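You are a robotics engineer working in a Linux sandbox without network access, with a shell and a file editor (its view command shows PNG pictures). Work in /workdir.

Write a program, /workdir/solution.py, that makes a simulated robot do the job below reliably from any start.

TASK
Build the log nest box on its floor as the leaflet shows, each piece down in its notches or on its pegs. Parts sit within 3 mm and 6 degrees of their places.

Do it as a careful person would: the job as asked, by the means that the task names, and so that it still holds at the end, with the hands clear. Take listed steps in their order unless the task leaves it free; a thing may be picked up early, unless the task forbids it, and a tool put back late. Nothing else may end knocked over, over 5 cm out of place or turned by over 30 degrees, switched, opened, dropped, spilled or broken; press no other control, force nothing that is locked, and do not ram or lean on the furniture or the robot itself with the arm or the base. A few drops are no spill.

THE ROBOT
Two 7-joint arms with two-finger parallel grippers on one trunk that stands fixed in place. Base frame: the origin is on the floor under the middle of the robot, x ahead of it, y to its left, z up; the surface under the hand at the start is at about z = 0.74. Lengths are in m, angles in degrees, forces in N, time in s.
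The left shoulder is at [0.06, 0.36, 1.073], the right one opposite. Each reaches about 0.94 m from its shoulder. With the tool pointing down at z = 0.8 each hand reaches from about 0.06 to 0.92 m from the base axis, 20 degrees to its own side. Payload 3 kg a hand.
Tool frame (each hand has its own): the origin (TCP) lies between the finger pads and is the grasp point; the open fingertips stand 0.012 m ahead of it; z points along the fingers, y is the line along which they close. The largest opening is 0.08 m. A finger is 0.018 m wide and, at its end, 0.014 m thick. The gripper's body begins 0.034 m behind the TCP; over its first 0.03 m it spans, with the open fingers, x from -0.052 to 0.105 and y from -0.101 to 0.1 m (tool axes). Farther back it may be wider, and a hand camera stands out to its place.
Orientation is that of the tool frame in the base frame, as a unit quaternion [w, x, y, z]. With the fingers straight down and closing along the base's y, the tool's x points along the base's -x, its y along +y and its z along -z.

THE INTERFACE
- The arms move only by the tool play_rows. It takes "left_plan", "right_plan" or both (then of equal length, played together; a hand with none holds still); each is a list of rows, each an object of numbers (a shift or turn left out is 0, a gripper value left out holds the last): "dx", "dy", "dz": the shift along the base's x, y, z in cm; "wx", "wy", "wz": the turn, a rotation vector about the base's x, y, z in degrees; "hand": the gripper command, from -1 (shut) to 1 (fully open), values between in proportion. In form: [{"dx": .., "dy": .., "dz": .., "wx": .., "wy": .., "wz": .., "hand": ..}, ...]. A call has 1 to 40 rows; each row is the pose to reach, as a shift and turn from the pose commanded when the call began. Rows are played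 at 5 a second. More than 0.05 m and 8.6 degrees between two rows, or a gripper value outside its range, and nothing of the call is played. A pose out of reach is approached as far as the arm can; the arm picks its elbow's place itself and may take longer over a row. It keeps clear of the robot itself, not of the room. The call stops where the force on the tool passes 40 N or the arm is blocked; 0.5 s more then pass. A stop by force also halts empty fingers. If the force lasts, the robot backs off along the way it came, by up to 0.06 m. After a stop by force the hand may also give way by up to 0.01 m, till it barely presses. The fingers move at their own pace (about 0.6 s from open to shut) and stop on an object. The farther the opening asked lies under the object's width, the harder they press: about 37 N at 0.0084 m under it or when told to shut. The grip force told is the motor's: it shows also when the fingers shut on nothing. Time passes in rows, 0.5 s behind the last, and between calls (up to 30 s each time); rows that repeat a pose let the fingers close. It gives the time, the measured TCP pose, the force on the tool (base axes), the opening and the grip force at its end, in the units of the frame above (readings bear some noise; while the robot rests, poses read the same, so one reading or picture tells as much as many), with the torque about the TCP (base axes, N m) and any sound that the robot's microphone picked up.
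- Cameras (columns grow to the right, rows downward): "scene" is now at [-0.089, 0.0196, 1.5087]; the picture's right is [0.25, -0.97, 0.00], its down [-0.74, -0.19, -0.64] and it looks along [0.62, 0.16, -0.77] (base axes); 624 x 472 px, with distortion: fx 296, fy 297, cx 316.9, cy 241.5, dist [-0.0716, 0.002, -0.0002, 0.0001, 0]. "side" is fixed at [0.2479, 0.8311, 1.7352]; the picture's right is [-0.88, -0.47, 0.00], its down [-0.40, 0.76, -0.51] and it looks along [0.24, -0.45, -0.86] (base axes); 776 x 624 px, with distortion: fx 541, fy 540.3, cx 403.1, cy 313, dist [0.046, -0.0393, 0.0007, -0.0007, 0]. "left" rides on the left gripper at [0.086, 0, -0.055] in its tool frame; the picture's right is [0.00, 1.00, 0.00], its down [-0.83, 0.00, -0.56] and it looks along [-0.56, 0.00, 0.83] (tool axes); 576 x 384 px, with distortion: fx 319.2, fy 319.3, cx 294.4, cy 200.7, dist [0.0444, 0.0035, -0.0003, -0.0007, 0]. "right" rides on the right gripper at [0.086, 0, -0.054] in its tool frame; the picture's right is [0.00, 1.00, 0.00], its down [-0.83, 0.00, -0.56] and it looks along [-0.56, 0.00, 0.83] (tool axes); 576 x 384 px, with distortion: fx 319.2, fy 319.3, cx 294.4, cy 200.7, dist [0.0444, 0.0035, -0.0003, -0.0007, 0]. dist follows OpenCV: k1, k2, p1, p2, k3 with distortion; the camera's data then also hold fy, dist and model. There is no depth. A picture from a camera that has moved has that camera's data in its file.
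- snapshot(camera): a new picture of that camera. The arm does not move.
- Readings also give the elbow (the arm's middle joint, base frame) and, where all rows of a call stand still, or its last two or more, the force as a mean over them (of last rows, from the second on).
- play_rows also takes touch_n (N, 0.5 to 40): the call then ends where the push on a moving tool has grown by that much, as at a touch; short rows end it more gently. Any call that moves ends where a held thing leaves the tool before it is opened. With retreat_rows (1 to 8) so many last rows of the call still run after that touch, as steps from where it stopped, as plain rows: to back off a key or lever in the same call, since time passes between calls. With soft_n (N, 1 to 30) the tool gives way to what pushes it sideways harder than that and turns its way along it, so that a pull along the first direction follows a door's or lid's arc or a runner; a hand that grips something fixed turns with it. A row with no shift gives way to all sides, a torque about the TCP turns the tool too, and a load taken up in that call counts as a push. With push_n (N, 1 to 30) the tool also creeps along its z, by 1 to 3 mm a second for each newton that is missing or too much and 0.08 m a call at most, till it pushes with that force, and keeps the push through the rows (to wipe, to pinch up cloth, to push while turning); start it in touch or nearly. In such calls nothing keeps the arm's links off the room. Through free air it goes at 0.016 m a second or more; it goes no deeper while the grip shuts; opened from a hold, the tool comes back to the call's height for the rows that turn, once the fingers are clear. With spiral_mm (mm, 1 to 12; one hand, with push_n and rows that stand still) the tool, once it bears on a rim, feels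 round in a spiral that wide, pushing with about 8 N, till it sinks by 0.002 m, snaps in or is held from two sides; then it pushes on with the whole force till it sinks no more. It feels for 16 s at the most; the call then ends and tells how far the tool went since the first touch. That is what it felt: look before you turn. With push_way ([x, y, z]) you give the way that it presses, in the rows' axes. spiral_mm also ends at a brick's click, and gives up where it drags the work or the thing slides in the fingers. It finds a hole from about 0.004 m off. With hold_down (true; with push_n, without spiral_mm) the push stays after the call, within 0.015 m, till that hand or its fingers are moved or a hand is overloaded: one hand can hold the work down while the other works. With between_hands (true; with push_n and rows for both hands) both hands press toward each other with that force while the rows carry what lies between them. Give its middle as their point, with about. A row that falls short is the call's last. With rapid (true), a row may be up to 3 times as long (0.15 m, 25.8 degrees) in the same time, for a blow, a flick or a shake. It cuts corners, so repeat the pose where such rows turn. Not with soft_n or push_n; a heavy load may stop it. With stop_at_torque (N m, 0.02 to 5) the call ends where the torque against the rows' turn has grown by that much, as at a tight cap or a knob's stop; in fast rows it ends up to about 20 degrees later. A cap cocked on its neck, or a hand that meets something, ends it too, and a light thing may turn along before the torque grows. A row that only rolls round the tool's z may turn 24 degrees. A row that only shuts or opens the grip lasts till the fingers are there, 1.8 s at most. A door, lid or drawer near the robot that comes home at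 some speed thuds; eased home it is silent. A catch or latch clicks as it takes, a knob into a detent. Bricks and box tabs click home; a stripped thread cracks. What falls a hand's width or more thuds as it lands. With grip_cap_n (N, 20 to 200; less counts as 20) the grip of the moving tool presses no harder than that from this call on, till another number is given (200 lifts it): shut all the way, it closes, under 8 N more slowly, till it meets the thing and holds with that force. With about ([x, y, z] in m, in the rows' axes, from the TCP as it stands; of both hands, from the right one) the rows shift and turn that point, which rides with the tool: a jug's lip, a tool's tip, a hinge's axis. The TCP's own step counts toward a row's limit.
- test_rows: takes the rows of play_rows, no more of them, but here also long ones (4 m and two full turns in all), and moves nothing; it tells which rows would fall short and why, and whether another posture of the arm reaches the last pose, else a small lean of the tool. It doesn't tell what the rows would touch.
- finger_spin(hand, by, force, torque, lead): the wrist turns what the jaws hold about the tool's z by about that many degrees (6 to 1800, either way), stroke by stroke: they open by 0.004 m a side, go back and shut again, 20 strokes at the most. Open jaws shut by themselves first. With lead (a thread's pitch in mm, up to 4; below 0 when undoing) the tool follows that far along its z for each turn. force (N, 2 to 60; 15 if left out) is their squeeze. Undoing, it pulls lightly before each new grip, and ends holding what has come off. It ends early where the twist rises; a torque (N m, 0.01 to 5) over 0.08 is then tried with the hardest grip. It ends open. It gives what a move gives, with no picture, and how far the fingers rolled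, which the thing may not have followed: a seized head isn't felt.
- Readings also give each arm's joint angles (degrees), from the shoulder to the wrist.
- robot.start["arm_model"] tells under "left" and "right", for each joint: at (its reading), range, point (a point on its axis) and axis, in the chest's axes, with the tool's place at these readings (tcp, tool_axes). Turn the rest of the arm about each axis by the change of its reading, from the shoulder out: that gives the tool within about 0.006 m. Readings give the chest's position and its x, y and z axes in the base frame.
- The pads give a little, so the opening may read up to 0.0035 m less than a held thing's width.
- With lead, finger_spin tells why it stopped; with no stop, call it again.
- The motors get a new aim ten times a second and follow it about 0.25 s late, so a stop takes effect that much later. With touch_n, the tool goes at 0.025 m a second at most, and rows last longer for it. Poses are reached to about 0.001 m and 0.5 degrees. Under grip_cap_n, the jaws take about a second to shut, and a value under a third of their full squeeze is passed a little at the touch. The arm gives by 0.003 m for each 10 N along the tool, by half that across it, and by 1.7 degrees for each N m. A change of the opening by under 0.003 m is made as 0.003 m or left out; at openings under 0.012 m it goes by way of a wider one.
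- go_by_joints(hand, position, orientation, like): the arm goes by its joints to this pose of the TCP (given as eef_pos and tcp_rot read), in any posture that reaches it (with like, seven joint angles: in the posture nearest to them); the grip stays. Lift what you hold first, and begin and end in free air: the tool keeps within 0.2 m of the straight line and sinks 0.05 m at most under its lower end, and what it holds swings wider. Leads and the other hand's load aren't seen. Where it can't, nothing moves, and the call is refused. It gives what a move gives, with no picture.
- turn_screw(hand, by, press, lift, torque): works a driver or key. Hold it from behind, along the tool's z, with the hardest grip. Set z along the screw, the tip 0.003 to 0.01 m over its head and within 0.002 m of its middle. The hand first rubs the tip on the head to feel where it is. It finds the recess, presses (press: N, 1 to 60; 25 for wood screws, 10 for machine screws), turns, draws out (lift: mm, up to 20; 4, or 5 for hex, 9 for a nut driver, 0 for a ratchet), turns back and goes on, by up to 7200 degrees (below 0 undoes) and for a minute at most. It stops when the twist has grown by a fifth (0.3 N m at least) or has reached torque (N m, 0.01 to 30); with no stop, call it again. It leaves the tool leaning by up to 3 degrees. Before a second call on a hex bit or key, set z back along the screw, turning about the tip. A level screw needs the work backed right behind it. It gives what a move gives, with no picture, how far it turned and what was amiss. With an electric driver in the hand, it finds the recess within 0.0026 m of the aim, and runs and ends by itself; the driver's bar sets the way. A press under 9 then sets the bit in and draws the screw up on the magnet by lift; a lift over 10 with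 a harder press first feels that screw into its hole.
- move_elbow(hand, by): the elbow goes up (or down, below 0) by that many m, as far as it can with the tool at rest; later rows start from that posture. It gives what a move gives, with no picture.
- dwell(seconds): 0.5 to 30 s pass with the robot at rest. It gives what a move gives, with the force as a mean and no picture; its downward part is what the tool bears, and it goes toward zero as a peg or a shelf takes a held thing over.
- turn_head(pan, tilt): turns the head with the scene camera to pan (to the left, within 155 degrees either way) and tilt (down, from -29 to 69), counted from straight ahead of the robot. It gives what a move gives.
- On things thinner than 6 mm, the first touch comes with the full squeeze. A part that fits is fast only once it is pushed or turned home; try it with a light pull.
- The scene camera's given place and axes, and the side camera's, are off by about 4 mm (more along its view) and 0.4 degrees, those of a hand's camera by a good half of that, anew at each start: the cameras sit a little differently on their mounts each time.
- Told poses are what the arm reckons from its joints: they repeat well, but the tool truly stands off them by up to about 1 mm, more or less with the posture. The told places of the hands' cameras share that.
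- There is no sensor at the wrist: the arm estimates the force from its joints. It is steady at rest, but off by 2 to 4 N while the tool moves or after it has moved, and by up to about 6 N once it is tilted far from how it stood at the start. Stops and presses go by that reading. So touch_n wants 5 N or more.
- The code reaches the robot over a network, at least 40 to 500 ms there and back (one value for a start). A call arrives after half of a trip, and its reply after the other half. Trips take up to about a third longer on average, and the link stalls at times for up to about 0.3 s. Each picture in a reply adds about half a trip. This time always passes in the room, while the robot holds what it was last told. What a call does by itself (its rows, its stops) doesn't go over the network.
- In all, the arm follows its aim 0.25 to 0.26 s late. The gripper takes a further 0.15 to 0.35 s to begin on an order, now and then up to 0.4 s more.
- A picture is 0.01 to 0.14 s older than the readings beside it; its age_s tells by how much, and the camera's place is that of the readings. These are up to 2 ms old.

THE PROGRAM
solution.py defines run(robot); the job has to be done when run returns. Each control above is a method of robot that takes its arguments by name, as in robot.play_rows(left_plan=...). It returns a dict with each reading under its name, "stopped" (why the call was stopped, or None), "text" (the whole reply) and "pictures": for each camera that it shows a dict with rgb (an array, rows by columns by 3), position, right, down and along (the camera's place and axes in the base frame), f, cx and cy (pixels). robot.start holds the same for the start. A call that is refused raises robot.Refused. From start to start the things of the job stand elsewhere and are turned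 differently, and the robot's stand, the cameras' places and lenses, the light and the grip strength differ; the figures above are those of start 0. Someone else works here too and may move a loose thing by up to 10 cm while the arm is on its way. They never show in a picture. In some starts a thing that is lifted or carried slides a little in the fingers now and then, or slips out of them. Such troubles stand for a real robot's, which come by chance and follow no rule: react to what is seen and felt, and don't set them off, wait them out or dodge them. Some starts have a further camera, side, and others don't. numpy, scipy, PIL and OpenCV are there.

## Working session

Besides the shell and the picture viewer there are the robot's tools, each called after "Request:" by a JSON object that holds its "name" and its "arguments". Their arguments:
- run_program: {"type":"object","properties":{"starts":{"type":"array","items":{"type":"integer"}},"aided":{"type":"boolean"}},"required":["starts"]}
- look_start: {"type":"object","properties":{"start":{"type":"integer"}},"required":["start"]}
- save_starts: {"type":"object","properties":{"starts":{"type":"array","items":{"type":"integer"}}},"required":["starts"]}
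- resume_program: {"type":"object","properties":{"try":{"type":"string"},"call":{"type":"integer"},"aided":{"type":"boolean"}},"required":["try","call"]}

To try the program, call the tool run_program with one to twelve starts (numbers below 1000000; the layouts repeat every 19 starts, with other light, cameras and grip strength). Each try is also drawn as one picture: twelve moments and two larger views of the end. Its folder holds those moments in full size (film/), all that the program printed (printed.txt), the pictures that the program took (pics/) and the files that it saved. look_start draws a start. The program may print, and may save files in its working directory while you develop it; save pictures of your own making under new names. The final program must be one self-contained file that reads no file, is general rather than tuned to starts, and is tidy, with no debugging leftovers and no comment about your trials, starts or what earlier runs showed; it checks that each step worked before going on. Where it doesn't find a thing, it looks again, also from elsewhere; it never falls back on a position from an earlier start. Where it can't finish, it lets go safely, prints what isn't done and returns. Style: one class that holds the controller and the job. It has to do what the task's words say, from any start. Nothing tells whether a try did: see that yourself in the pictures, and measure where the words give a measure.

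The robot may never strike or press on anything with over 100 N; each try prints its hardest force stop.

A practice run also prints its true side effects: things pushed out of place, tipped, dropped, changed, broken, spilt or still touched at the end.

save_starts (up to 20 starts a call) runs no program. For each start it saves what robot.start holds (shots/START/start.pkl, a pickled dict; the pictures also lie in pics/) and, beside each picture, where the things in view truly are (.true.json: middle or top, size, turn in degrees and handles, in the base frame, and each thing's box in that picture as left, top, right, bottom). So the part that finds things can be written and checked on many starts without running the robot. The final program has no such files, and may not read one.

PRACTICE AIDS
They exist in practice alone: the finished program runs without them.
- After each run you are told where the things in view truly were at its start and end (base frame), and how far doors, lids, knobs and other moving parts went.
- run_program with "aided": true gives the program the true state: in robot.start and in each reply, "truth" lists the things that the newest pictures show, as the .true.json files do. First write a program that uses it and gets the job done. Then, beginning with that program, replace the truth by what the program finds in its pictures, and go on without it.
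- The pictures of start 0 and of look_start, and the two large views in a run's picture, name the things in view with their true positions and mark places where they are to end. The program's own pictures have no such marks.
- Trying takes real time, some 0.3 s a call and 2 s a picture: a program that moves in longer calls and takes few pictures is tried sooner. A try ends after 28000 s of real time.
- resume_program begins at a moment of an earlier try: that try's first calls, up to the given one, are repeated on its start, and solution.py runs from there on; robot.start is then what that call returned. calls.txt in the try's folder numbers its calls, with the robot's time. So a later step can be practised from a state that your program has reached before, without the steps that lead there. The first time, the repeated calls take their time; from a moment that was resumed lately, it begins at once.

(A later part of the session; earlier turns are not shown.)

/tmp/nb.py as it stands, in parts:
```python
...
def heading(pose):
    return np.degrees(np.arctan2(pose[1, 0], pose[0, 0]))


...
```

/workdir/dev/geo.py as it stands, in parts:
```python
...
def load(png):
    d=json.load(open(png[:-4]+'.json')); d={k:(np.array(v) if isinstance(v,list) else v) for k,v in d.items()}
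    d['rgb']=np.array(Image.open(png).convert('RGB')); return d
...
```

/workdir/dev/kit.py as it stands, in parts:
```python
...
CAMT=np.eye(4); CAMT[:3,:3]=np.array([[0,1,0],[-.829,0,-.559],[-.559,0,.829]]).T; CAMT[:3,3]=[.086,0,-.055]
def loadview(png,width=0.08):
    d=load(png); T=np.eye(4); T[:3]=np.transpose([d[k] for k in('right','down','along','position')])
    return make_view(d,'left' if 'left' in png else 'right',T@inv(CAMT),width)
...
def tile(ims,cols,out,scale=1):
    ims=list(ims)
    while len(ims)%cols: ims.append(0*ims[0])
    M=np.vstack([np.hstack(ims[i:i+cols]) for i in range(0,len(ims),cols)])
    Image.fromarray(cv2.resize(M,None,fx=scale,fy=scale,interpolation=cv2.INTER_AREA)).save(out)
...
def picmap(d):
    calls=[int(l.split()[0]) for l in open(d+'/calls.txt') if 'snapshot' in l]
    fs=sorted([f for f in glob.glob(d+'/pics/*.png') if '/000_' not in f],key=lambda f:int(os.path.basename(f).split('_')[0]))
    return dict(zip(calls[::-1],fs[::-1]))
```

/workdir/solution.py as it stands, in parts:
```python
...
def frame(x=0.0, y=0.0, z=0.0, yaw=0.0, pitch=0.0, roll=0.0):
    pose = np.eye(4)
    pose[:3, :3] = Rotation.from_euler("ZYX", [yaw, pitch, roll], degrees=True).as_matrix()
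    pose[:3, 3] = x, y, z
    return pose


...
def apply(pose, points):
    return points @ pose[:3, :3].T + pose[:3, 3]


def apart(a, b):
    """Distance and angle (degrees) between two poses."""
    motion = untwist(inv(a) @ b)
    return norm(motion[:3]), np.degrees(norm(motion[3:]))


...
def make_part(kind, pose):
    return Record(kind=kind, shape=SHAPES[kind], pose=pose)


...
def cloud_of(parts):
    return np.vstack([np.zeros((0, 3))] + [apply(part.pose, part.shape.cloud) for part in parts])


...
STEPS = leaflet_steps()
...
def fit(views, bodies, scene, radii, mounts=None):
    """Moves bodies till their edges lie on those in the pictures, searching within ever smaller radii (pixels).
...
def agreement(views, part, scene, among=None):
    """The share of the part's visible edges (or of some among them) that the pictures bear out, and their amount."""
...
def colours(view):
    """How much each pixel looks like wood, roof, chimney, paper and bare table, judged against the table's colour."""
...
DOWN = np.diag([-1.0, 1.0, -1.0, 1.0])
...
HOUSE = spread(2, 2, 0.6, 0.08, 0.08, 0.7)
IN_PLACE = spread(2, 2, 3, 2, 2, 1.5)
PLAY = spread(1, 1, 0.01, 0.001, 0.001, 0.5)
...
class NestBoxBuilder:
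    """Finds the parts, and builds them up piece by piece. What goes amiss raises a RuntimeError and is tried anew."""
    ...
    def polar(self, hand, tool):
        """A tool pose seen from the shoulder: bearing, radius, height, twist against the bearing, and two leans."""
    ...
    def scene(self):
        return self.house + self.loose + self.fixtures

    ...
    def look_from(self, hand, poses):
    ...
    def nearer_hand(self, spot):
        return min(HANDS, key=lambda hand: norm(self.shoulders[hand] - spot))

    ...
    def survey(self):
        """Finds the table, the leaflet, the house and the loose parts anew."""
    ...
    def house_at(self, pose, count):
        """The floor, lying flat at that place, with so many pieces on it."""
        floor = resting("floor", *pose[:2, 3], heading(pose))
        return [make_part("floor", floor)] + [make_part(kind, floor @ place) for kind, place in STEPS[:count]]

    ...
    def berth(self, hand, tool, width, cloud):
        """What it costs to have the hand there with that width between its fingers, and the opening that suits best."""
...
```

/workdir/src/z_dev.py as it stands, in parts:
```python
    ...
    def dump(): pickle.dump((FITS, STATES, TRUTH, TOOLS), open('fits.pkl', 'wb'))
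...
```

```bash
cd /workdir; cat /tmp/m1.txt; cat > dev/measure_tail.py <<'E'


# ======== measuring tail (development only): looks round a finished box and prints the top parts' offsets
def run(robot):
    import pickle
    class Proxy:
        start = {**pickle.load(open('/workdir/shots/0/start.pkl', 'rb')), **robot.start}
        Refused = robot.Refused
        def __getattr__(s, name): return getattr(robot, name)
    s = NestBoxBuilder(Proxy())
    s.mounts, f, leaflet = pickle.load(open('/workdir/dev/cal_%s.pkl' % WHICH, 'rb'))
    s.house, s.fixtures = s.house_at(f, 20), [make_part('leaflet', leaflet)]
    h = s.nearer_hand(f[:3, 3]); b = s.polar(h, f)[0]; cloud = cloud_of(s.scene())
    poses = [frame(*f[:2, 3], cloud_of(s.house)[:, 2].max() + 0.2, b + yaw) @ frame(-0.08, pitch=8) @ DOWN for yaw in (145, 125, 85, 40, 0, -40, -85, -125, -145)]
    V = s.look_from(h, [p for p in poses if s.berth(h, p, 80, cloud)[0] < 3])
    H, sc = s.house, s.scene()
    fit(V, [(H, HOUSE)], sc, (5, 3, 2, 2))
    fit(V, [(H[:5], PLAY)] + [([p], IN_PLACE) for p in H[17:]], sc, (4, 3, 2, 2, 2))
    print(len(V), 'views; floor agr %.2f %d' % agreement(V, H[0], sc))
    for p, (k, pl) in zip(H[17:], STEPS[16:]):
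        mid = (p.shape.low + p.shape.high) / 2
        e = (apply(inv(H[0].pose) @ p.pose, mid) - apply(pl, mid)) * 1e3
        print('%-8s' % k, e.round(1), '|%.1f| mm' % norm(e), '%.1f deg' % apart(inv(H[0].pose) @ p.pose, pl)[1], 'agr %.2f' % agreement(V, p, sc)[0])
E
cat > dev/cal.py <<'E'
from kit import *
class R:
    start=pickle.load(open('/workdir/shots/0/start.pkl','rb')); Refused=KeyError
for d in sys.argv[1:]:
    PM=picmap(d); ns=sorted(PM); job=NestBoxBuilder(R)
    def V(ns):
        out=[]
        for n in ns:
            v=loadview(PM[n]); v.pose=v.told@job.mounts[v.hand]; v.colours=colours(v); out.append(v)
        return out
    job.overview=lambda:V(ns[:14]); rest=[ns[16:18],ns[14:16]]
    job.close_views=lambda*a:V(rest.pop()) if rest else []
    job.survey(); pickle.dump((job.mounts,job.house[0].pose,job.fixtures[0].pose),open('dev/cal_%s.pkl'%d[5:],'wb'))
E
cat > dev/meas.sh <<'E'
cat final_056.py dev/measure_tail.py > solution.py; echo "WHICH = '$1'" >> solution.py; tail -1 runs/$1/calls.txt | cut -c1-60
E
python dev/cal.py runs/056_start172; sh dev/meas.sh 056_start172; (python dev/cal.py runs/056_start173 runs/056_start163 runs/056_start174 runs/056_start171 runs/056_start16[4-9] runs/056_start170 > /tmp/cal.txt 2>&1 &)
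```

```text
056_start163  | ri 2.3 (0.3) 1.2deg a0.84 | ro 3.5 (1.3) 0.2deg a0.95 | ro 0.8 (1.4) 1.1deg a0.80 | ch 2.4 (0.3) 0.3deg a0.76
467 1012.8 s play_rows
```

Request:
{"name": "resume_program", "arguments": {"try": "056_start172", "call": 467}}

```text
start 172: the program ran to its end; ended at 1030 s after 14 calls; force stops 0; side effects: none; picture: runs/057_start172/film.png
truly, at the start (base frame, m): nest box floor middle [0.532, 0.249, 0.755], turned -4.0 degrees; long notched log middle [0.432, 0.498, 0.751], turned -94.0 degrees; long notched log middle [0.485, 0.485, 0.751], turned -90.0 degrees; short notched log middle [0.432, 0.02, 0.751], turned -85.0 degrees; short notched log middle [0.485, 0.021, 0.751], turned -85.0 degrees; long notched log middle [0.534, 0.482, 0.751], turned -87.0 degrees; long notched log middle [0.585, 0.485, 0.751], turned -90.0 degrees; short notched log middle [0.535, 0.05, 0.751], turned -89.0 degrees; short notched log middle [0.592, 0.04, 0.751], turned -91.0 degrees; long notched log middle [0.628, 0.53, 0.751], turned -89.0 degrees; long notched log middle [0.687, 0.453, 0.751], turned -91.0 degrees; short notched log middle [0.635, 0.035, 0.751], turned -90.0 degrees; short notched log middle [0.69, 0.004, 0.751], turned -81.0 degrees; long notched log middle [0.768, 0.475, 0.751], turned 82.0 degrees; long notched log middle [0.785, 0.632, 0.751], turned -168.0 degrees; holed gable middle [0.63, -0.245, 0.771], turned -129.0 degrees
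truly, at the end (base frame, m): nest box floor middle [0.532, 0.249, 0.755], turned -4.0 degrees; long notched log middle [0.536, 0.297, 0.793], turned 176.0 degrees; long notched log middle [0.529, 0.201, 0.793], turned 176.0 degrees; short notched log middle [0.598, 0.244, 0.804], turned -94.0 degrees; short notched log middle [0.467, 0.253, 0.782], turned -94.0 degrees; long notched log middle [0.536, 0.297, 0.815], turned -4.0 degrees; long notched log middle [0.529, 0.201, 0.815], turned 176.0 degrees; short notched log middle [0.598, 0.244, 0.782], turned -94.0 degrees; short notched log middle [0.466, 0.254, 0.827], turned -94.0 degrees; long notched log middle [0.536, 0.297, 0.838], turned -4.0 degrees; long notched log middle [0.529, 0.201, 0.838], turned -4.0 degrees; short notched log middle [0.598, 0.244, 0.827], turned -94.0 degrees; short notched log middle [0.467, 0.254, 0.804], turned -94.0 degrees; long notched log middle [0.536, 0.297, 0.771], turned -4.0 degrees; long notched log middle [0.529, 0.201, 0.771], turned 176.0 degrees; holed gable middle [0.467, 0.254, 0.869], turned -4.0 degrees
7 views; floor agr 0.86 453
ridge    [-0.2 -0.2 -0.2] |0.3| mm 0.8 deg agr 0.83
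roof     [-1.3 -0.3  0.1] |1.4| mm 0.5 deg agr 0.84
roof     [-0.   0.3 -0.1] |0.4| mm 0.5 deg agr 0.84
chimney  [-0.2 -0.1 -0.3] |0.3| mm 0.5 deg agr 0.92
```

```bash
cd /workdir; cat /tmp/m1.txt /tmp/cal.txt; ls dev/cal_*; for s in 163 164 165 166 167 168 169 170 171 173 174; do echo -n "$s:$(tail -1 runs/056_start$s/calls.txt | cut -d' ' -f1) "; done; sh dev/meas.sh 056_start173
```

```text
056_start163  | ri 2.3 (0.3) 1.2deg a0.84 | ro 3.5 (1.3) 0.2deg a0.95 | ro 0.8 (1.4) 1.1deg a0.80 | ch 2.4 (0.3) 0.3deg a0.76
056_start164  | ri 1.5 (0.4) 1.6deg a0.86 | ro 1.6 (3.1) 1.1deg a0.82 | ro 2.5 (1.0) 0.1deg a0.73 | ch 2.1 (0.7) 0.3deg a0.85
056_start165  | ri 2.0 (0.8) 0.6deg a0.74 | ro 2.1 (0.9) 0.2deg a0.94 | ro 1.5 (1.3) 1.0deg a0.64 | ch 1.6 (1.1) 0.3deg a0.83
056_start166  | ri 2.1 (0.1) 1.2deg a0.86 | ro 2.8 (0.7) 0.1deg a0.74 | ro 1.8 (1.1) 1.0deg a0.93 | ch 2.2 (0.3) 0.2deg a0.80
056_start167  | ri 1.8 (0.3) 1.5deg a0.87 | ro 2.2 (0.6) 0.2deg a0.78 | ro 1.4 (2.2) 2.2deg a0.82 | ch 1.7 (0.2) 0.3deg a0.84
056_start168  | ri 5.1 (3.3) 0.6deg a0.89 | ro 0.9 (1.9) 0.9deg a0.84 | ro 1.2 (2.7) 0.8deg a0.82 | ch 1.8 (0.3) 0.3deg a0.80
dev/cal_056_start163.pkl
dev/cal_056_start164.pkl
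dev/cal_056_start165.pkl
dev/cal_056_start166.pkl
dev/cal_056_start167.pkl
dev/cal_056_start168.pkl
dev/cal_056_start169.pkl
dev/cal_056_start170.pkl
dev/cal_056_start171.pkl
dev/cal_056_start172.pkl
dev/cal_056_start173.pkl
dev/cal_056_start174.pkl
163:460 164:533 165:402 166:411 167:379 168:379 169:459 170:563 171:506 173:466 174:387 466 1007.4 s play_rows
```

Request:
{"name": "resume_program", "arguments": {"try": "056_start173", "call": 466}}

```text
start 173: the program ran to its end; ended at 1025 s after 14 calls; force stops 0; side effects: none; picture: runs/058_start173/film.png
truly, at the start (base frame, m): nest box floor middle [0.573, 0.088, 0.755], turned -6.0 degrees; long notched log middle [0.425, 0.402, 0.751], turned -94.0 degrees; long notched log middle [0.484, 0.337, 0.751], turned -94.0 degrees; short notched log middle [0.48, -0.073, 0.751], turned -12.0 degrees; short notched log middle [0.414, 0.09, 0.751], turned 94.0 degrees; long notched log middle [0.539, 0.344, 0.751], turned -89.0 degrees; long notched log middle [0.585, 0.335, 0.751], turned -90.0 degrees; short notched log middle [0.709, -0.126, 0.751], turned -112.0 degrees; short notched log middle [0.592, -0.144, 0.751], turned -89.0 degrees; long notched log middle [0.636, 0.301, 0.751], turned -93.0 degrees; long notched log middle [0.687, 0.334, 0.751], turned -87.0 degrees; short notched log middle [0.635, -0.115, 0.751], turned -90.0 degrees; short notched log middle [0.844, -0.183, 0.751], turned 118.0 degrees; long notched log middle [0.741, 0.343, 0.751], turned -87.0 degrees; long notched log middle [0.804, 0.32, 0.751], turned -89.0 degrees; holed gable middle [0.55, -0.283, 0.771], turned -85.0 degrees
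truly, at the end (base frame, m): nest box floor middle [0.573, 0.088, 0.755], turned -6.0 degrees; long notched log middle [0.568, 0.04, 0.771], turned 174.0 degrees; long notched log middle [0.578, 0.136, 0.771], turned 174.0 degrees; short notched log middle [0.508, 0.095, 0.782], turned 84.0 degrees; short notched log middle [0.639, 0.081, 0.782], turned 84.0 degrees; long notched log middle [0.578, 0.136, 0.815], turned -6.0 degrees; long notched log middle [0.578, 0.136, 0.838], turned -6.0 degrees; short notched log middle [0.639, 0.081, 0.804], turned -96.0 degrees; short notched log middle [0.639, 0.081, 0.827], turned -96.0 degrees; long notched log middle [0.568, 0.04, 0.815], turned -6.0 degrees; long notched log middle [0.578, 0.136, 0.793], turned -6.0 degrees; short notched log middle [0.508, 0.095, 0.804], turned -96.0 degrees; short notched log middle [0.507, 0.095, 0.827], turned -96.0 degrees; long notched log middle [0.568, 0.04, 0.793], turned -6.0 degrees; long notched log middle [0.568, 0.041, 0.838], turned -6.0 degrees; holed gable middle [0.638, 0.082, 0.869], turned -6.0 degrees
7 views; floor agr 0.89 404
ridge    [ 0.7 -0.6  0. ] |0.9| mm 1.0 deg agr 0.87
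roof     [ 0.2 -1.   0.3] |1.0| mm 0.2 deg agr 0.87
roof     [ 1.2 -0.2 -0.2] |1.2| mm 0.1 deg agr 0.85
chimney  [ 0.9 -0.8 -0.2] |1.2| mm 0.2 deg agr 0.94
```

```bash
cd /workdir; sh dev/meas.sh 056_start168
```

```text
379 932.4 s play_rows
```

Request:
{"name": "resume_program", "arguments": {"try": "056_start168", "call": 379}}

```text
start 168: the program ran to its end; ended at 955 s after 14 calls; force stops 0; side effects: none; picture: runs/059_start168/film.png
truly, at the start (base frame, m): nest box floor middle [0.517, 0.168, 0.755], turned 174.0 degrees; long notched log middle [0.375, 0.504, 0.751], turned -93.0 degrees; long notched log middle [0.424, 0.385, 0.751], turned -89.0 degrees; short notched log middle [0.365, -0.042, 0.751], turned -91.0 degrees; short notched log middle [0.474, -0.055, 0.751], turned 103.0 degrees; long notched log middle [0.469, 0.394, 0.751], turned -93.0 degrees; long notched log middle [0.524, 0.422, 0.751], turned -88.0 degrees; short notched log middle [0.577, -0.36, 0.751], turned 80.0 degrees; short notched log middle [0.545, -0.061, 0.751], turned -88.0 degrees; long notched log middle [0.576, 0.426, 0.751], turned -84.0 degrees; long notched log middle [0.634, 0.401, 0.751], turned -95.0 degrees; short notched log middle [0.591, -0.037, 0.751], turned -92.0 degrees; short notched log middle [0.527, -0.168, 0.751], turned 177.0 degrees; long notched log middle [0.687, 0.39, 0.751], turned -93.0 degrees; long notched log middle [0.751, 0.357, 0.751], turned -85.0 degrees; holed gable middle [0.707, -0.109, 0.771], turned -67.0 degrees
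truly, at the end (base frame, m): nest box floor middle [0.517, 0.168, 0.755], turned 174.0 degrees; long notched log middle [0.522, 0.216, 0.771], turned -6.0 degrees; long notched log middle [0.513, 0.121, 0.838], turned -5.0 degrees; short notched log middle [0.452, 0.175, 0.782], turned -96.0 degrees; short notched log middle [0.583, 0.162, 0.782], turned 84.0 degrees; long notched log middle [0.522, 0.216, 0.838], turned -5.0 degrees; long notched log middle [0.513, 0.12, 0.771], turned 174.0 degrees; short notched log middle [0.452, 0.175, 0.827], turned 84.0 degrees; short notched log middle [0.452, 0.175, 0.804], turned -96.0 degrees; long notched log middle [0.522, 0.216, 0.793], turned -6.0 degrees; long notched log middle [0.513, 0.121, 0.793], turned 174.0 degrees; short notched log middle [0.583, 0.162, 0.827], turned -96.0 degrees; short notched log middle [0.583, 0.162, 0.804], turned -96.0 degrees; long notched log middle [0.522, 0.216, 0.815], turned 174.0 degrees; long notched log middle [0.513, 0.121, 0.815], turned -6.0 degrees; holed gable middle [0.583, 0.162, 0.869], turned -5.0 degrees
7 views; floor agr 0.78 464
ridge    [ 0.2  0.3 -0.1] |0.4| mm 0.9 deg agr 0.85
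roof     [ 0.4 -0.2 -0. ] |0.4| mm 0.2 deg agr 0.79
roof     [ 0.3  0.6 -0.3] |0.7| mm 0.3 deg agr 0.83
chimney  [ 0.2  0.4 -0.6] |0.7| mm 0.3 deg agr 0.91
```

```bash
cd /workdir; sh dev/meas.sh 056_start167
```

```text
379 858.8 s play_rows
```

Request:
{"name": "resume_program", "arguments": {"try": "056_start167", "call": 379}}

```text
start 167: the program ran to its end; ended at 878 s after 14 calls; force stops 0; side effects: none; picture: runs/060_start167/film.png
truly, at the start (base frame, m): nest box floor middle [0.506, 0.141, 0.755], turned 162.0 degrees; long notched log middle [0.373, 0.386, 0.751], turned -91.0 degrees; long notched log middle [0.428, 0.386, 0.751], turned -93.0 degrees; short notched log middle [0.381, -0.075, 0.751], turned -85.0 degrees; short notched log middle [0.438, -0.075, 0.751], turned -88.0 degrees; long notched log middle [0.482, 0.366, 0.751], turned -87.0 degrees; long notched log middle [0.542, 0.388, 0.751], turned -91.0 degrees; short notched log middle [0.485, -0.065, 0.751], turned -90.0 degrees; short notched log middle [0.549, -0.077, 0.751], turned -90.0 degrees; long notched log middle [0.589, 0.41, 0.751], turned -90.0 degrees; long notched log middle [0.633, 0.398, 0.751], turned -89.0 degrees; short notched log middle [0.661, -0.32, 0.751], turned 76.0 degrees; short notched log middle [0.624, -0.074, 0.751], turned -112.0 degrees; long notched log middle [0.677, 0.365, 0.751], turned -87.0 degrees; long notched log middle [0.844, 0.347, 0.751], turned -165.0 degrees; holed gable middle [0.458, -0.222, 0.771], turned -108.0 degrees
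truly, at the end (base frame, m): nest box floor middle [0.506, 0.141, 0.755], turned 162.0 degrees; long notched log middle [0.492, 0.096, 0.793], turned -18.0 degrees; long notched log middle [0.491, 0.096, 0.771], turned -18.0 degrees; short notched log middle [0.569, 0.121, 0.804], turned -108.0 degrees; short notched log middle [0.444, 0.163, 0.827], turned -108.0 degrees; long notched log middle [0.521, 0.187, 0.771], turned 162.0 degrees; long notched log middle [0.522, 0.187, 0.793], turned 162.0 degrees; short notched log middle [0.569, 0.121, 0.827], turned -108.0 degrees; short notched log middle [0.569, 0.121, 0.782], turned -108.0 degrees; long notched log middle [0.522, 0.188, 0.838], turned 162.0 degrees; long notched log middle [0.492, 0.096, 0.815], turned 162.0 degrees; short notched log middle [0.444, 0.162, 0.804], turned 72.0 degrees; short notched log middle [0.444, 0.162, 0.782], turned -108.0 degrees; long notched log middle [0.521, 0.187, 0.815], turned 162.0 degrees; long notched log middle [0.492, 0.097, 0.838], turned 162.0 degrees; holed gable middle [0.444, 0.163, 0.869], turned -18.0 degrees
7 views; floor agr 0.79 524
ridge    [-0.2 -0.6 -0.2] |0.6| mm 0.5 deg agr 0.87
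roof     [-0.4 -1.   0.1] |1.1| mm 0.3 deg agr 0.83
roof     [-0.  -0.5 -0.3] |0.5| mm 0.3 deg agr 0.88
chimney  [-0.1 -0.8 -0.3] |0.8| mm 0.2 deg agr 0.94
```

```bash
cd /workdir; sh dev/meas.sh 056_start170
```

```text
563 1277.3 s play_rows
```

Request:
{"name": "resume_program", "arguments": {"try": "056_start170", "call": 563}}

```text
start 170: the program ran to its end; ended at 1296 s after 14 calls; force stops 0; side effects: none; picture: runs/061_start170/film.png
truly, at the start (base frame, m): nest box floor middle [0.568, 0.19, 0.755], turned 168.0 degrees; long notched log middle [0.435, 0.414, 0.751], turned -95.0 degrees; long notched log middle [0.494, 0.45, 0.751], turned -89.0 degrees; short notched log middle [0.438, -0.011, 0.751], turned -86.0 degrees; short notched log middle [0.512, -0.016, 0.751], turned -89.0 degrees; long notched log middle [0.543, 0.416, 0.751], turned -93.0 degrees; long notched log middle [0.592, 0.416, 0.751], turned -90.0 degrees; short notched log middle [0.589, -0.279, 0.751], turned 0.0 degrees; short notched log middle [0.809, -0.061, 0.751], turned -87.0 degrees; long notched log middle [0.64, 0.422, 0.751], turned -86.0 degrees; long notched log middle [0.69, 0.427, 0.751], turned -93.0 degrees; short notched log middle [0.629, -0.1, 0.751], turned 86.0 degrees; short notched log middle [0.702, -0.03, 0.751], turned -83.0 degrees; long notched log middle [0.74, 0.435, 0.751], turned -90.0 degrees; long notched log middle [0.871, 0.445, 0.751], turned 94.0 degrees; holed gable middle [0.523, -0.167, 0.771], turned 128.0 degrees
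truly, at the end (base frame, m): nest box floor middle [0.568, 0.19, 0.755], turned 168.0 degrees; long notched log middle [0.578, 0.237, 0.771], turned 168.0 degrees; long notched log middle [0.579, 0.238, 0.838], turned 168.0 degrees; short notched log middle [0.633, 0.177, 0.804], turned -102.0 degrees; short notched log middle [0.633, 0.176, 0.782], turned -102.0 degrees; long notched log middle [0.559, 0.143, 0.815], turned -12.0 degrees; long notched log middle [0.559, 0.143, 0.771], turned 168.0 degrees; short notched log middle [0.504, 0.204, 0.782], turned 78.0 degrees; short notched log middle [0.504, 0.204, 0.827], turned -102.0 degrees; long notched log middle [0.578, 0.237, 0.793], turned -12.0 degrees; long notched log middle [0.558, 0.143, 0.793], turned 168.0 degrees; short notched log middle [0.633, 0.177, 0.827], turned 78.0 degrees; short notched log middle [0.504, 0.204, 0.804], turned -102.0 degrees; long notched log middle [0.578, 0.237, 0.815], turned 168.0 degrees; long notched log middle [0.559, 0.144, 0.838], turned 168.0 degrees; holed gable middle [0.634, 0.177, 0.869], turned -12.0 degrees
7 views; floor agr 0.81 524
ridge    [-0.9 -0.7 -0.1] |1.2| mm 0.6 deg agr 0.81
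roof     [-1.1 -0.7  0.4] |1.4| mm 0.2 deg agr 0.79
roof     [-0.7 -0.5  0. ] |0.9| mm 0.3 deg agr 0.81
chimney  [-1.4 -1.1 -0.1] |1.7| mm 0.2 deg agr 0.85
```

```bash
cd /workdir; cp final_056.py solution.py; cmp solution.py runs/056_start163/solution.py && echo "final restored"
```

```text
final restored
```

Request:
{"name": "run_program", "arguments": {"starts": [175,176,177,178,179,180,181]}}

```text
start 175: the program ran to its end; ended at 800 s after 375 calls; force stops 0; side effects: none; picture: runs/062_start175/film.png
truly, at the start (base frame, m): nest box floor middle [0.431, 0.179, 0.755], turned -173.0 degrees; long notched log middle [0.331, 0.463, 0.751], turned -88.0 degrees; long notched log middle [0.413, 0.445, 0.751], turned -86.0 degrees; short notched log middle [0.341, -0.038, 0.751], turned -88.0 degrees; short notched log middle [0.395, -0.045, 0.751], turned -91.0 degrees; long notched log middle [0.402, 0.306, 0.751], turned 1.0 degrees; long notched log middle [0.49, 0.451, 0.751], turned -94.0 degrees; short notched log middle [0.441, -0.03, 0.751], turned -91.0 degrees; short notched log middle [0.485, -0.015, 0.751], turned -90.0 degrees; long notched log middle [0.543, 0.43, 0.751], turned -91.0 degrees; long notched log middle [0.585, 0.435, 0.751], turned -90.0 degrees; short notched log middle [0.533, -0.024, 0.751], turned -94.0 degrees; short notched log middle [0.61, 0.02, 0.751], turned -104.0 degrees; long notched log middle [0.635, 0.435, 0.751], turned -90.0 degrees; long notched log middle [0.763, 0.546, 0.751], turned 149.0 degrees; holed gable middle [0.428, -0.264, 0.771], turned 60.0 degrees
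truly, at the end (base frame, m): nest box floor middle [0.431, 0.179, 0.755], turned -173.0 degrees; long notched log middle [0.425, 0.227, 0.838], turned -173.0 degrees; long notched log middle [0.425, 0.227, 0.771], turned -173.0 degrees; short notched log middle [0.497, 0.187, 0.782], turned -83.0 degrees; short notched log middle [0.496, 0.188, 0.827], turned -83.0 degrees; long notched log middle [0.437, 0.131, 0.771], turned 7.0 degrees; long notched log middle [0.425, 0.226, 0.793], turned -173.0 degrees; short notched log middle [0.365, 0.171, 0.827], turned -83.0 degrees; short notched log middle [0.496, 0.187, 0.804], turned -83.0 degrees; long notched log middle [0.437, 0.132, 0.838], turned -173.0 degrees; long notched log middle [0.424, 0.227, 0.815], turned -173.0 degrees; short notched log middle [0.365, 0.17, 0.804], turned -83.0 degrees; short notched log middle [0.366, 0.171, 0.782], turned -83.0 degrees; long notched log middle [0.436, 0.131, 0.815], turned -173.0 degrees; long notched log middle [0.437, 0.131, 0.793], turned -173.0 degrees; holed gable middle [0.496, 0.188, 0.869], turned -173.0 degrees
The nest box is built.

start 176: the program ran to its end; ended at 920 s after 432 calls; force stops 0; side effects: none; picture: runs/062_start176/film.png
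truly, at the start (base frame, m): nest box floor middle [0.54, 0.119, 0.755], turned 169.0 degrees; long notched log middle [0.418, 0.331, 0.751], turned -88.0 degrees; long notched log middle [0.485, 0.335, 0.751], turned -90.0 degrees; short notched log middle [0.441, -0.156, 0.751], turned -92.0 degrees; short notched log middle [0.493, -0.118, 0.751], turned -87.0 degrees; long notched log middle [0.535, 0.335, 0.751], turned -90.0 degrees; long notched log middle [0.585, 0.335, 0.751], turned -90.0 degrees; short notched log middle [0.544, -0.124, 0.751], turned -89.0 degrees; short notched log middle [0.6, -0.129, 0.751], turned 78.0 degrees; long notched log middle [0.635, 0.335, 0.751], turned -90.0 degrees; long notched log middle [0.674, 0.434, 0.751], turned 90.0 degrees; short notched log middle [0.732, -0.076, 0.751], turned 8.0 degrees; short notched log middle [0.802, -0.214, 0.751], turned 84.0 degrees; long notched log middle [0.734, 0.328, 0.751], turned -88.0 degrees; long notched log middle [0.903, 0.352, 0.751], turned 90.0 degrees; holed gable middle [0.436, -0.328, 0.771], turned -17.0 degrees
truly, at the end (base frame, m): nest box floor middle [0.54, 0.119, 0.755], turned 169.0 degrees; long notched log middle [0.55, 0.166, 0.771], turned -11.0 degrees; long notched log middle [0.532, 0.072, 0.771], turned -11.0 degrees; short notched log middle [0.606, 0.106, 0.827], turned -101.0 degrees; short notched log middle [0.606, 0.106, 0.804], turned -101.0 degrees; long notched log middle [0.55, 0.166, 0.793], turned -11.0 degrees; long notched log middle [0.532, 0.072, 0.793], turned -11.0 degrees; short notched log middle [0.476, 0.131, 0.804], turned -101.0 degrees; short notched log middle [0.476, 0.131, 0.782], turned 79.0 degrees; long notched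 log middle [0.55, 0.166, 0.815], turned 169.0 degrees; long notched log middle [0.531, 0.072, 0.815], turned 169.0 degrees; short notched log middle [0.606, 0.106, 0.782], turned 79.0 degrees; short notched log middle [0.476, 0.131, 0.827], turned 79.0 degrees; long notched log middle [0.55, 0.166, 0.838], turned -11.0 degrees; long notched log middle [0.532, 0.071, 0.838], turned -11.0 degrees; holed gable middle [0.476, 0.131, 0.869], turned -11.0 degrees
Piece 2: the left fingers did not close on their part.
The nest box is built.

start 177: the program ran to its end; ended at 1154 s after 552 calls; force stops 0; side effects: none; picture: runs/062_start177/film.png
truly, at the start (base frame, m): nest box floor middle [0.531, 0.176, 0.755], turned -175.0 degrees; long notched log middle [0.422, 0.382, 0.751], turned -83.0 degrees; long notched log middle [0.483, 0.389, 0.751], turned -85.0 degrees; short notched log middle [0.481, -0.032, 0.751], turned -82.0 degrees; short notched log middle [0.51, -0.327, 0.751], turned -21.0 degrees; long notched log middle [0.531, 0.4, 0.751], turned -90.0 degrees; long notched log middle [0.591, 0.395, 0.751], turned -91.0 degrees; short notched log middle [0.539, -0.042, 0.751], turned -94.0 degrees; short notched log middle [0.593, -0.055, 0.751], turned -93.0 degrees; long notched log middle [0.635, 0.385, 0.751], turned -90.0 degrees; long notched log middle [0.686, 0.364, 0.751], turned 95.0 degrees; short notched log middle [0.641, -0.026, 0.751], turned -88.0 degrees; short notched log middle [0.689, -0.063, 0.751], turned -93.0 degrees; long notched log middle [0.634, 0.536, 0.751], turned -179.0 degrees; long notched log middle [0.798, 0.391, 0.751], turned 58.0 degrees; holed gable middle [0.596, -0.171, 0.771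], turned -89.0 degrees
truly, at the end (base frame, m): nest box floor middle [0.531, 0.176, 0.755], turned -175.0 degrees; long notched log middle [0.536, 0.128, 0.771], turned 5.0 degrees; long notched log middle [0.527, 0.224, 0.793], turned 5.0 degrees; short notched log middle [0.466, 0.17, 0.782], turned -85.0 degrees; short notched log middle [0.597, 0.182, 0.827], turned -85.0 degrees; long notched log middle [0.535, 0.128, 0.815], turned -175.0 degrees; long notched log middle [0.527, 0.224, 0.838], turned 5.0 degrees; short notched log middle [0.597, 0.182, 0.782], turned -85.0 degrees; short notched log middle [0.466, 0.171, 0.827], turned -85.0 degrees; long notched log middle [0.536, 0.128, 0.838], turned -175.0 degrees; long notched log middle [0.527, 0.224, 0.815], turned 5.0 degrees; short notched log middle [0.597, 0.182, 0.804], turned -85.0 degrees; short notched log middle [0.466, 0.17, 0.804], turned -85.0 degrees; long notched log middle [0.527, 0.223, 0.771], turned -175.0 degrees; long notched log middle [0.536, 0.128, 0.793], turned 5.0 degrees; holed gable middle [0.597, 0.182, 0.869], turned -175.0 degrees
Piece 7: the short log left the fingers.
Piece 7: the short log left the fingers.
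Piece 12: the short log left the fingers.
Piece 19: the roof left the fingers.
The nest box is built.

start 178: the program ran to its end; ended at 956 s after 395 calls; force stops 0; side effects: none; picture: runs/062_start178/film.png
truly, at the start (base frame, m): nest box floor middle [0.404, 0.238, 0.755], turned 91.0 degrees; long notched log middle [0.262, 0.513, 0.751], turned -91.0 degrees; long notched log middle [0.321, 0.486, 0.751], turned -91.0 degrees; short notched log middle [0.263, 0.102, 0.751], turned 102.0 degrees; short notched log middle [0.318, 0.022, 0.751], turned -91.0 degrees; long notched log middle [0.368, 0.477, 0.751], turned -92.0 degrees; long notched log middle [0.436, 0.498, 0.751], turned -91.0 degrees; short notched log middle [0.395, -0.267, 0.751], turned 3.0 degrees; short notched log middle [0.41, 0.023, 0.751], turned -63.0 degrees; long notched log middle [0.483, 0.507, 0.751], turned -86.0 degrees; long notched log middle [0.531, 0.424, 0.751], turned -91.0 degrees; short notched log middle [0.485, 0.035, 0.751], turned -90.0 degrees; short notched log middle [0.535, 0.035, 0.751], turned -90.0 degrees; long notched log middle [0.591, 0.466, 0.751], turned -78.0 degrees; long notched log middle [0.682, 0.452, 0.751], turned 84.0 degrees; holed gable middle [0.66, -0.174, 0.771], turned -91.0 degrees
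truly, at the end (base frame, m): nest box floor middle [0.404, 0.238, 0.755], turned 91.0 degrees; long notched log middle [0.452, 0.24, 0.838], turned -89.0 degrees; long notched log middle [0.356, 0.237, 0.815], turned 91.0 degrees; short notched log middle [0.403, 0.304, 0.827], turned 1.0 degrees; short notched log middle [0.406, 0.172, 0.827], turned -179.0 degrees; long notched log middle [0.452, 0.239, 0.815], turned -89.0 degrees; long notched log middle [0.452, 0.24, 0.793], turned 91.0 degrees; short notched log middle [0.403, 0.304, 0.804], turned 1.0 degrees; short notched log middle [0.405, 0.172, 0.782], turned 1.0 degrees; long notched log middle [0.356, 0.237, 0.793], turned 91.0 degrees; long notched log middle [0.452, 0.239, 0.771], turned 91.0 degrees; short notched log middle [0.403, 0.304, 0.782], turned 1.0 degrees; short notched log middle [0.406, 0.172, 0.804], turned 1.0 degrees; long notched log middle [0.356, 0.237, 0.771], turned -89.0 degrees; long notched log middle [0.356, 0.237, 0.838], turned -89.0 degrees; holed gable middle [0.403, 0.305, 0.869], turned -89.0 degrees
The nest box is built.

start 179: the program ran to its end; ended at 1980 s after 676 calls; force stops 0; side effects: nest long on the floor; picture: runs/062_start179/film.png
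truly, at the start (base frame, m): nest box floor middle [0.597, 0.28, 0.755], turned -174.0 degrees; long notched log middle [0.425, 0.55, 0.751], turned -81.0 degrees; long notched log middle [0.497, 0.534, 0.751], turned -90.0 degrees; short notched log middle [0.425, 0.168, 0.751], turned 79.0 degrees; short notched log middle [0.531, 0.073, 0.751], turned -77.0 degrees; long notched log middle [0.535, 0.535, 0.751], turned -90.0 degrees; long notched log middle [0.629, 0.495, 0.751], turned -88.0 degrees; short notched log middle [0.715, -0.157, 0.751], turned -29.0 degrees; short notched log middle [0.592, 0.076, 0.751], turned -90.0 degrees; long notched log middle [0.754, 0.706, 0.751], turned 84.0 degrees; long notched log middle [0.696, 0.55, 0.751], turned -85.0 degrees; short notched log middle [0.637, 0.066, 0.751], turned -88.0 degrees; short notched log middle [0.707, 0.088, 0.751], turned -83.0 degrees; long notched log middle [0.606, 0.705, 0.751], turned -9.0 degrees; long notched log middle [0.877, 0.628, 0.751], turned 98.0 degrees; holed gable middle [0.531, -0.073, 0.771], turned -61.0 degrees
truly, at the end (base frame, m): nest box floor middle [0.598, 0.28, 0.755], turned -174.0 degrees; long notched log middle [0.043, 0.589, 0.011], turned 157.0 degrees; long notched log middle [0.604, 0.233, 0.816], turned -174.0 degrees; short notched log middle [0.533, 0.273, 0.782], turned 96.0 degrees; short notched log middle [0.664, 0.287, 0.782], turned -84.0 degrees; long notched log middle [0.593, 0.328, 0.816], turned -174.0 degrees; long notched log middle [0.603, 0.232, 0.771], turned -174.0 degrees; short notched log middle [0.533, 0.274, 0.827], turned 96.0 degrees; short notched log middle [0.664, 0.287, 0.804], turned -84.0 degrees; long notched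 log middle [0.593, 0.328, 0.793], turned 6.0 degrees; long notched log middle [0.603, 0.232, 0.793], turned -174.0 degrees; short notched log middle [0.664, 0.287, 0.827], turned -84.0 degrees; short notched log middle [0.533, 0.274, 0.804], turned -84.0 degrees; long notched log middle [0.593, 0.328, 0.771], turned 6.0 degrees; long notched log middle [0.603, 0.233, 0.838], turned 6.0 degrees; holed gable middle [0.531, -0.073, 0.771], turned -61.0 degrees
Piece 6: the long log left the fingers.
Piece 13: the long log left the fingers.
Piece 14: found no long log that a hand can get at.
Piece 14: the long log does not lie as expected.
Piece 14: found no long log that a hand can get at.
Piece 14: found no long log that a hand can get at.
Piece 14: found no long log that a hand can get at.
Piece 14: found no long log that a hand can get at.
Piece 14: found no long log that a hand can get at.
Piece 14: found no long log that a hand can get at.
Not built in: long log, gable, gable, ridge, roof, roof, chimney.

start 180: the program ran to its end; ended at 1025 s after 454 calls; force stops 0; side effects: none; picture: runs/062_start180/film.png
truly, at the start (base frame, m): nest box floor middle [0.5, 0.134, 0.755], turned -169.0 degrees; long notched log middle [0.373, 0.391, 0.751], turned -84.0 degrees; long notched log middle [0.438, 0.349, 0.751], turned -95.0 degrees; short notched log middle [0.359, -0.166, 0.751], turned 101.0 degrees; short notched log middle [0.495, -0.216, 0.751], turned 175.0 degrees; long notched log middle [0.513, 0.394, 0.751], turned -102.0 degrees; long notched log middle [0.788, 0.367, 0.751], turned -86.0 degrees; short notched log middle [0.456, -0.058, 0.751], turned -62.0 degrees; short notched log middle [0.544, -0.062,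 0.751], turned -88.0 degrees; long notched log middle [0.587, 0.382, 0.751], turned -94.0 degrees; long notched log middle [0.639, 0.389, 0.751], turned -91.0 degrees; short notched log middle [0.585, -0.065, 0.751], turned -90.0 degrees; short notched log middle [0.644, -0.066, 0.751], turned -101.0 degrees; long notched log middle [0.68, 0.371, 0.751], turned -89.0 degrees; long notched log middle [0.732, 0.402, 0.751], turned -93.0 degrees; holed gable middle [0.54, -0.269, 0.771], turned -92.0 degrees
truly, at the end (base frame, m): nest box floor middle [0.5, 0.134, 0.755], turned -169.0 degrees; long notched log middle [0.509, 0.086, 0.815], turned -169.0 degrees; long notched log middle [0.509, 0.087, 0.771], turned 11.0 degrees; short notched log middle [0.566, 0.146, 0.782], turned 101.0 degrees; short notched log middle [0.565, 0.146, 0.827], turned -79.0 degrees; long notched log middle [0.491, 0.181, 0.771], turned -169.0 degrees; long notched log middle [0.491, 0.181, 0.838], turned 11.0 degrees; short notched log middle [0.436, 0.122, 0.782], turned -79.0 degrees; short notched log middle [0.435, 0.121, 0.827], turned -79.0 degrees; long notched log middle [0.51, 0.087, 0.793], turned -169.0 degrees; long notched log middle [0.509, 0.087, 0.838], turned -169.0 degrees; short notched log middle [0.565, 0.146, 0.804], turned -79.0 degrees; short notched log middle [0.436, 0.121, 0.804], turned -79.0 degrees; long notched log middle [0.492, 0.181, 0.815], turned -169.0 degrees; long notched log middle [0.492, 0.181, 0.793], turned -169.0 degrees; holed gable middle [0.565, 0.147, 0.869], turned 11.0 degrees
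Piece 10: the long log left the fingers.
Piece 19: the roof left the fingers.
The nest box is built.

start 181: the program ran to its end; ended at 968 s after 446 calls; force stops 0; side effects: none; picture: runs/062_start181/film.png
truly, at the start (base frame, m): nest box floor middle [0.579, 0.116, 0.755], turned 177.0 degrees; long notched log middle [0.425, 0.164, 0.751], turned -85.0 degrees; long notched log middle [0.477, 0.32, 0.751], turned -86.0 degrees; short notched log middle [0.407, -0.132, 0.751], turned -90.0 degrees; short notched log middle [0.49, -0.129, 0.751], turned -85.0 degrees; long notched log middle [0.534, 0.323, 0.751], turned -85.0 degrees; long notched log middle [0.585, 0.335, 0.751], turned -90.0 degrees; short notched log middle [0.538, -0.069, 0.751], turned -91.0 degrees; short notched log middle [0.587, -0.099, 0.751], turned -90.0 degrees; long notched log middle [0.627, 0.372, 0.751], turned -89.0 degrees; long notched log middle [0.679, 0.365, 0.751], turned -96.0 degrees; short notched log middle [0.629, -0.129, 0.751], turned -91.0 degrees; short notched log middle [0.704, -0.152, 0.751], turned -92.0 degrees; long notched log middle [0.734, 0.304, 0.751], turned -88.0 degrees; long notched log middle [0.814, 0.354, 0.751], turned -104.0 degrees; holed gable middle [0.526, -0.361, 0.771], turned -169.0 degrees
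truly, at the end (base frame, m): nest box floor middle [0.579, 0.116, 0.755], turned 177.0 degrees; long notched log middle [0.582, 0.164, 0.793], turned -3.0 degrees; long notched log middle [0.582, 0.164, 0.771], turned -3.0 degrees; short notched log middle [0.645, 0.113, 0.782], turned -93.0 degrees; short notched log middle [0.645, 0.113, 0.804], turned -93.0 degrees; long notched log middle [0.577, 0.068, 0.771], turned -3.0 degrees; long notched log middle [0.576, 0.069, 0.815], turned 177.0 degrees; short notched log middle [0.514, 0.12, 0.782], turned -93.0 degrees; short notched log middle [0.645, 0.113, 0.827], turned -93.0 degrees; long notched log middle [0.583, 0.165, 0.838], turned -3.0 degrees; long notched log middle [0.582, 0.164, 0.815], turned -3.0 degrees; short notched log middle [0.514, 0.12, 0.827], turned -93.0 degrees; short notched log middle [0.513, 0.12, 0.804], turned -93.0 degrees; long notched log middle [0.577, 0.068, 0.793], turned -3.0 degrees; long notched log middle [0.577, 0.069, 0.838], turned 177.0 degrees; holed gable middle [0.646, 0.113, 0.869], turned -3.0 degrees
Piece 1: the long log does not sit in the fingers as it should.
Piece 1: the long log does not lie as expected.
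The nest box is built.
```

```bash
cd /workdir; cat > dev/t56.py <<'E'
# hook-free run: list pictures with the tool's place, marking those after which a survey begins
from kit import *
d=sys.argv[1]; PM=picmap(d); a,b=int(sys.argv[2]),int(sys.argv[3])
for n in sorted(PM):
    if a<=n<=b:
        v=loadview(PM[n]); T=v.told@inv(CAMT); print(n,v.hand[0],T[:3,3].round(3),'yaw %.0f'%heading(T@DOWN),end=' | ')
E
python dev/t56.py runs/062_start179 270 335; echo; sed -n 296,312p runs/062_start179/calls.txt | tr '\n' ';'
```

```text
272 r [ 0.706 -0.151  0.846] yaw -29 | 278 r [0.536 0.26  0.902] yaw 96 | 280 r [0.536 0.261 0.854] yaw 96 | 284 r [0.534 0.26  0.922] yaw 96 | 288 l [0.638 0.068 0.847] yaw -88 | 294 l [0.647 0.068 0.827] yaw -0 | 299 l [0.647 0.078 0.846] yaw 1 | 302 l [0.647 0.066 0.846] yaw 0 | 308 l [0.665 0.289 0.901] yaw -84 | 310 l [0.665 0.289 0.853] yaw -84 | 314 l [0.665 0.29  0.921] yaw -84 | 316 l [0.599 0.359 1.037] yaw -89 | 318 l [0.576 0.204 1.037] yaw 71 | 321 l [0.856 0.539 0.846] yaw 98 | 327 l [0.741 0.556 0.832] yaw 30 | 333 l [0.344 0.614 1.08 ] yaw 42 | 335 l [0.441 0.359 1.08 ] yaw 0 | 
296 712.0 s play_rows;297 713.6 s play_rows;298 715.9 s play_rows;299 716.1 s snapshot;300 717.1 s test_rows;301 718.2 s play_rows;302 718.4 s snapshot;303 723.0 s play_rows;304 724.4 s play_rows;305 725.9 s play_rows;306 728.1 s play_rows;307 731.8 s play_rows;308 732.0 s snapshot;309 735.3 s play_rows;310 735.4 s snapshot;311 739.2 s play_rows;312 740.6 s play_rows;
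```

View /workdir/runs/062_start179/film.png

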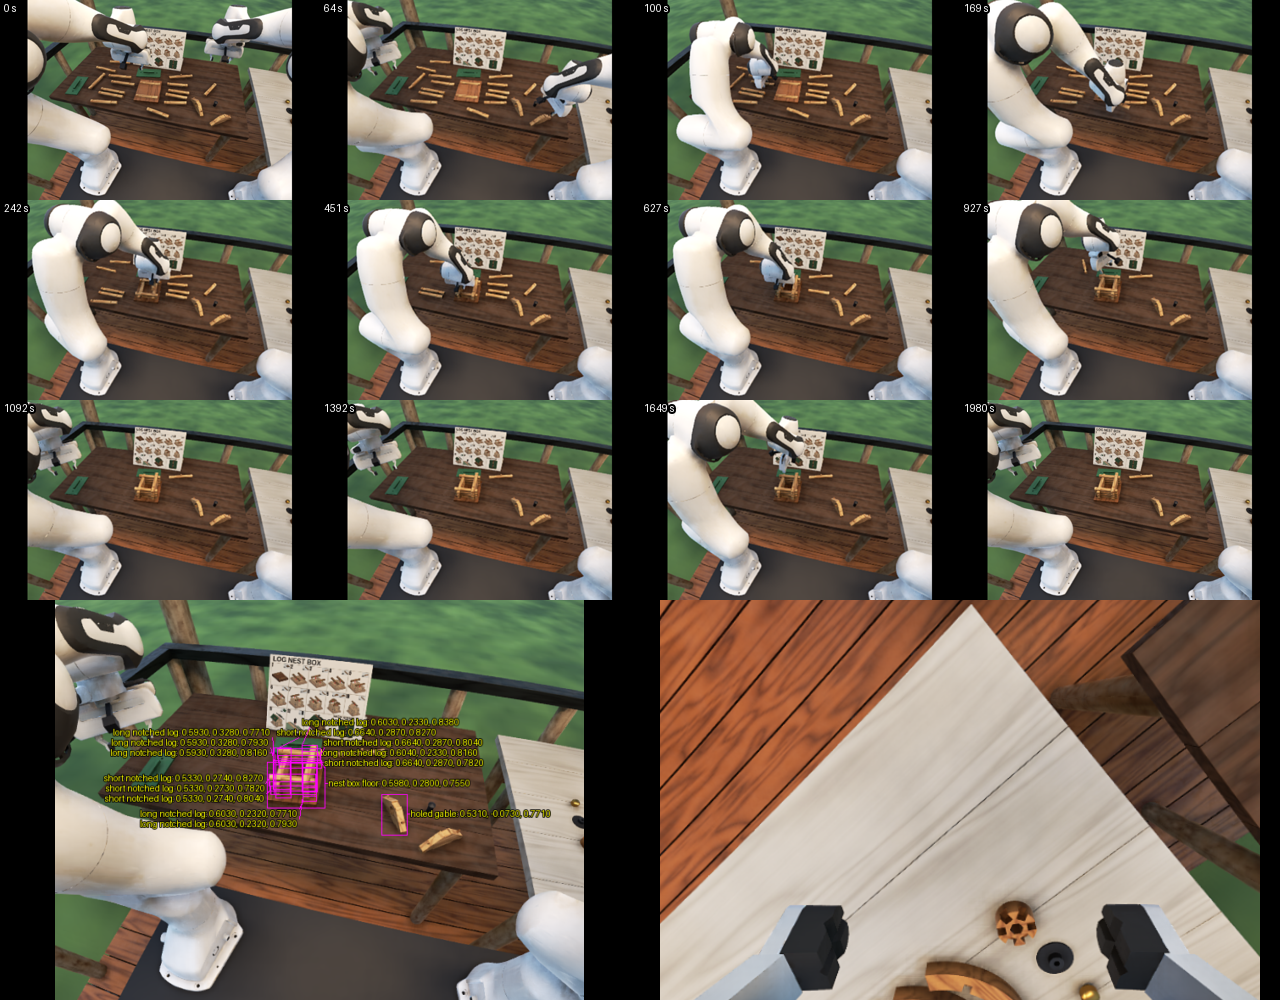

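```bash
cd /workdir; python dev/t56.py runs/062_start179 140 200; echo; cat > dev/t57.py <<'E'
from kit import *
d=sys.argv[1]; PM=picmap(d); ims=[]
for n in map(int,sys.argv[2:]):
    im=load(PM[n])['rgb'].copy(); cv2.putText(im,str(n),(8,22),0,.7,(255,255,255),2); ims.append(im)
tile(ims,3,'v/a.png',.9)
E
grep -n "" runs/062_start179/calls.txt | sed -n 150,185p | cut -d: -f2 | tr '\n' ';'
```

```text
143 r [ 0.345 -0.615  1.08 ] yaw -42 | 145 r [ 0.442 -0.36   1.08 ] yaw -0 | 147 r [ 0.339 -0.072  1.08 ] yaw 46 | 149 r [0.618 0.015 1.08 ] yaw 34 | 151 r [ 0.717 -0.221  1.081] yaw 12 | 153 r [ 0.722 -0.477  1.08 ] yaw -10 | 155 r [ 0.63  -0.715  1.08 ] yaw -32 | 158 l [0.43  0.532 0.924] yaw -55 | 160 l [0.43  0.533 0.924] yaw 105 | 162 l [0.599 0.277 0.924] yaw -89 | 164 l [0.6   0.28  0.924] yaw 72 | 167 l [0.755 0.687 0.845] yaw 84 | 173 l [0.578 0.325 0.867] yaw 6 | 175 l [0.576 0.325 0.822] yaw 6 | 180 l [0.575 0.326 0.889] yaw 6 | 182 l [0.598 0.359 1.004] yaw -88 | 184 l [0.575 0.205 1.004] yaw 71 | 187 l [0.709 0.088 0.845] yaw -83 | 193 l [0.534 0.275 0.878] yaw -84 | 195 l [0.534 0.274 0.832] yaw -84 | 199 l [0.534 0.275 0.898] yaw -84 | 
150 306.5 s play_rows;151 306.6 s snapshot;152 309.1 s play_rows;153 309.3 s snapshot;154 311.8 s play_rows;155 311.9 s snapshot;156 344.4 s play_rows;157 348.1 s play_rows;158 348.3 s snapshot;159 353.8 s play_rows;160 354.0 s snapshot;161 390.5 s play_rows;162 390.7 s snapshot;163 396.2 s play_rows;164 396.4 s snapshot;165 426.6 s test_rows;166 430.1 s play_rows;167 430.2 s snapshot;168 434.8 s play_rows;169 436.3 s play_rows;170 437.9 s play_rows;171 440.2 s play_rows;172 443.6 s play_rows;173 443.8 s snapshot;174 446.9 s play_rows;175 447.1 s snapshot;176 450.8 s play_rows;177 454.0 s play_rows;178 456.1 s play_rows;179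 458.4 s play_rows;180 458.5 s snapshot;181 462.4 s play_rows;182 462.6 s snapshot;183 468.1 s play_rows;184 468.2 s snapshot;185 470.4 s test_rows;
```

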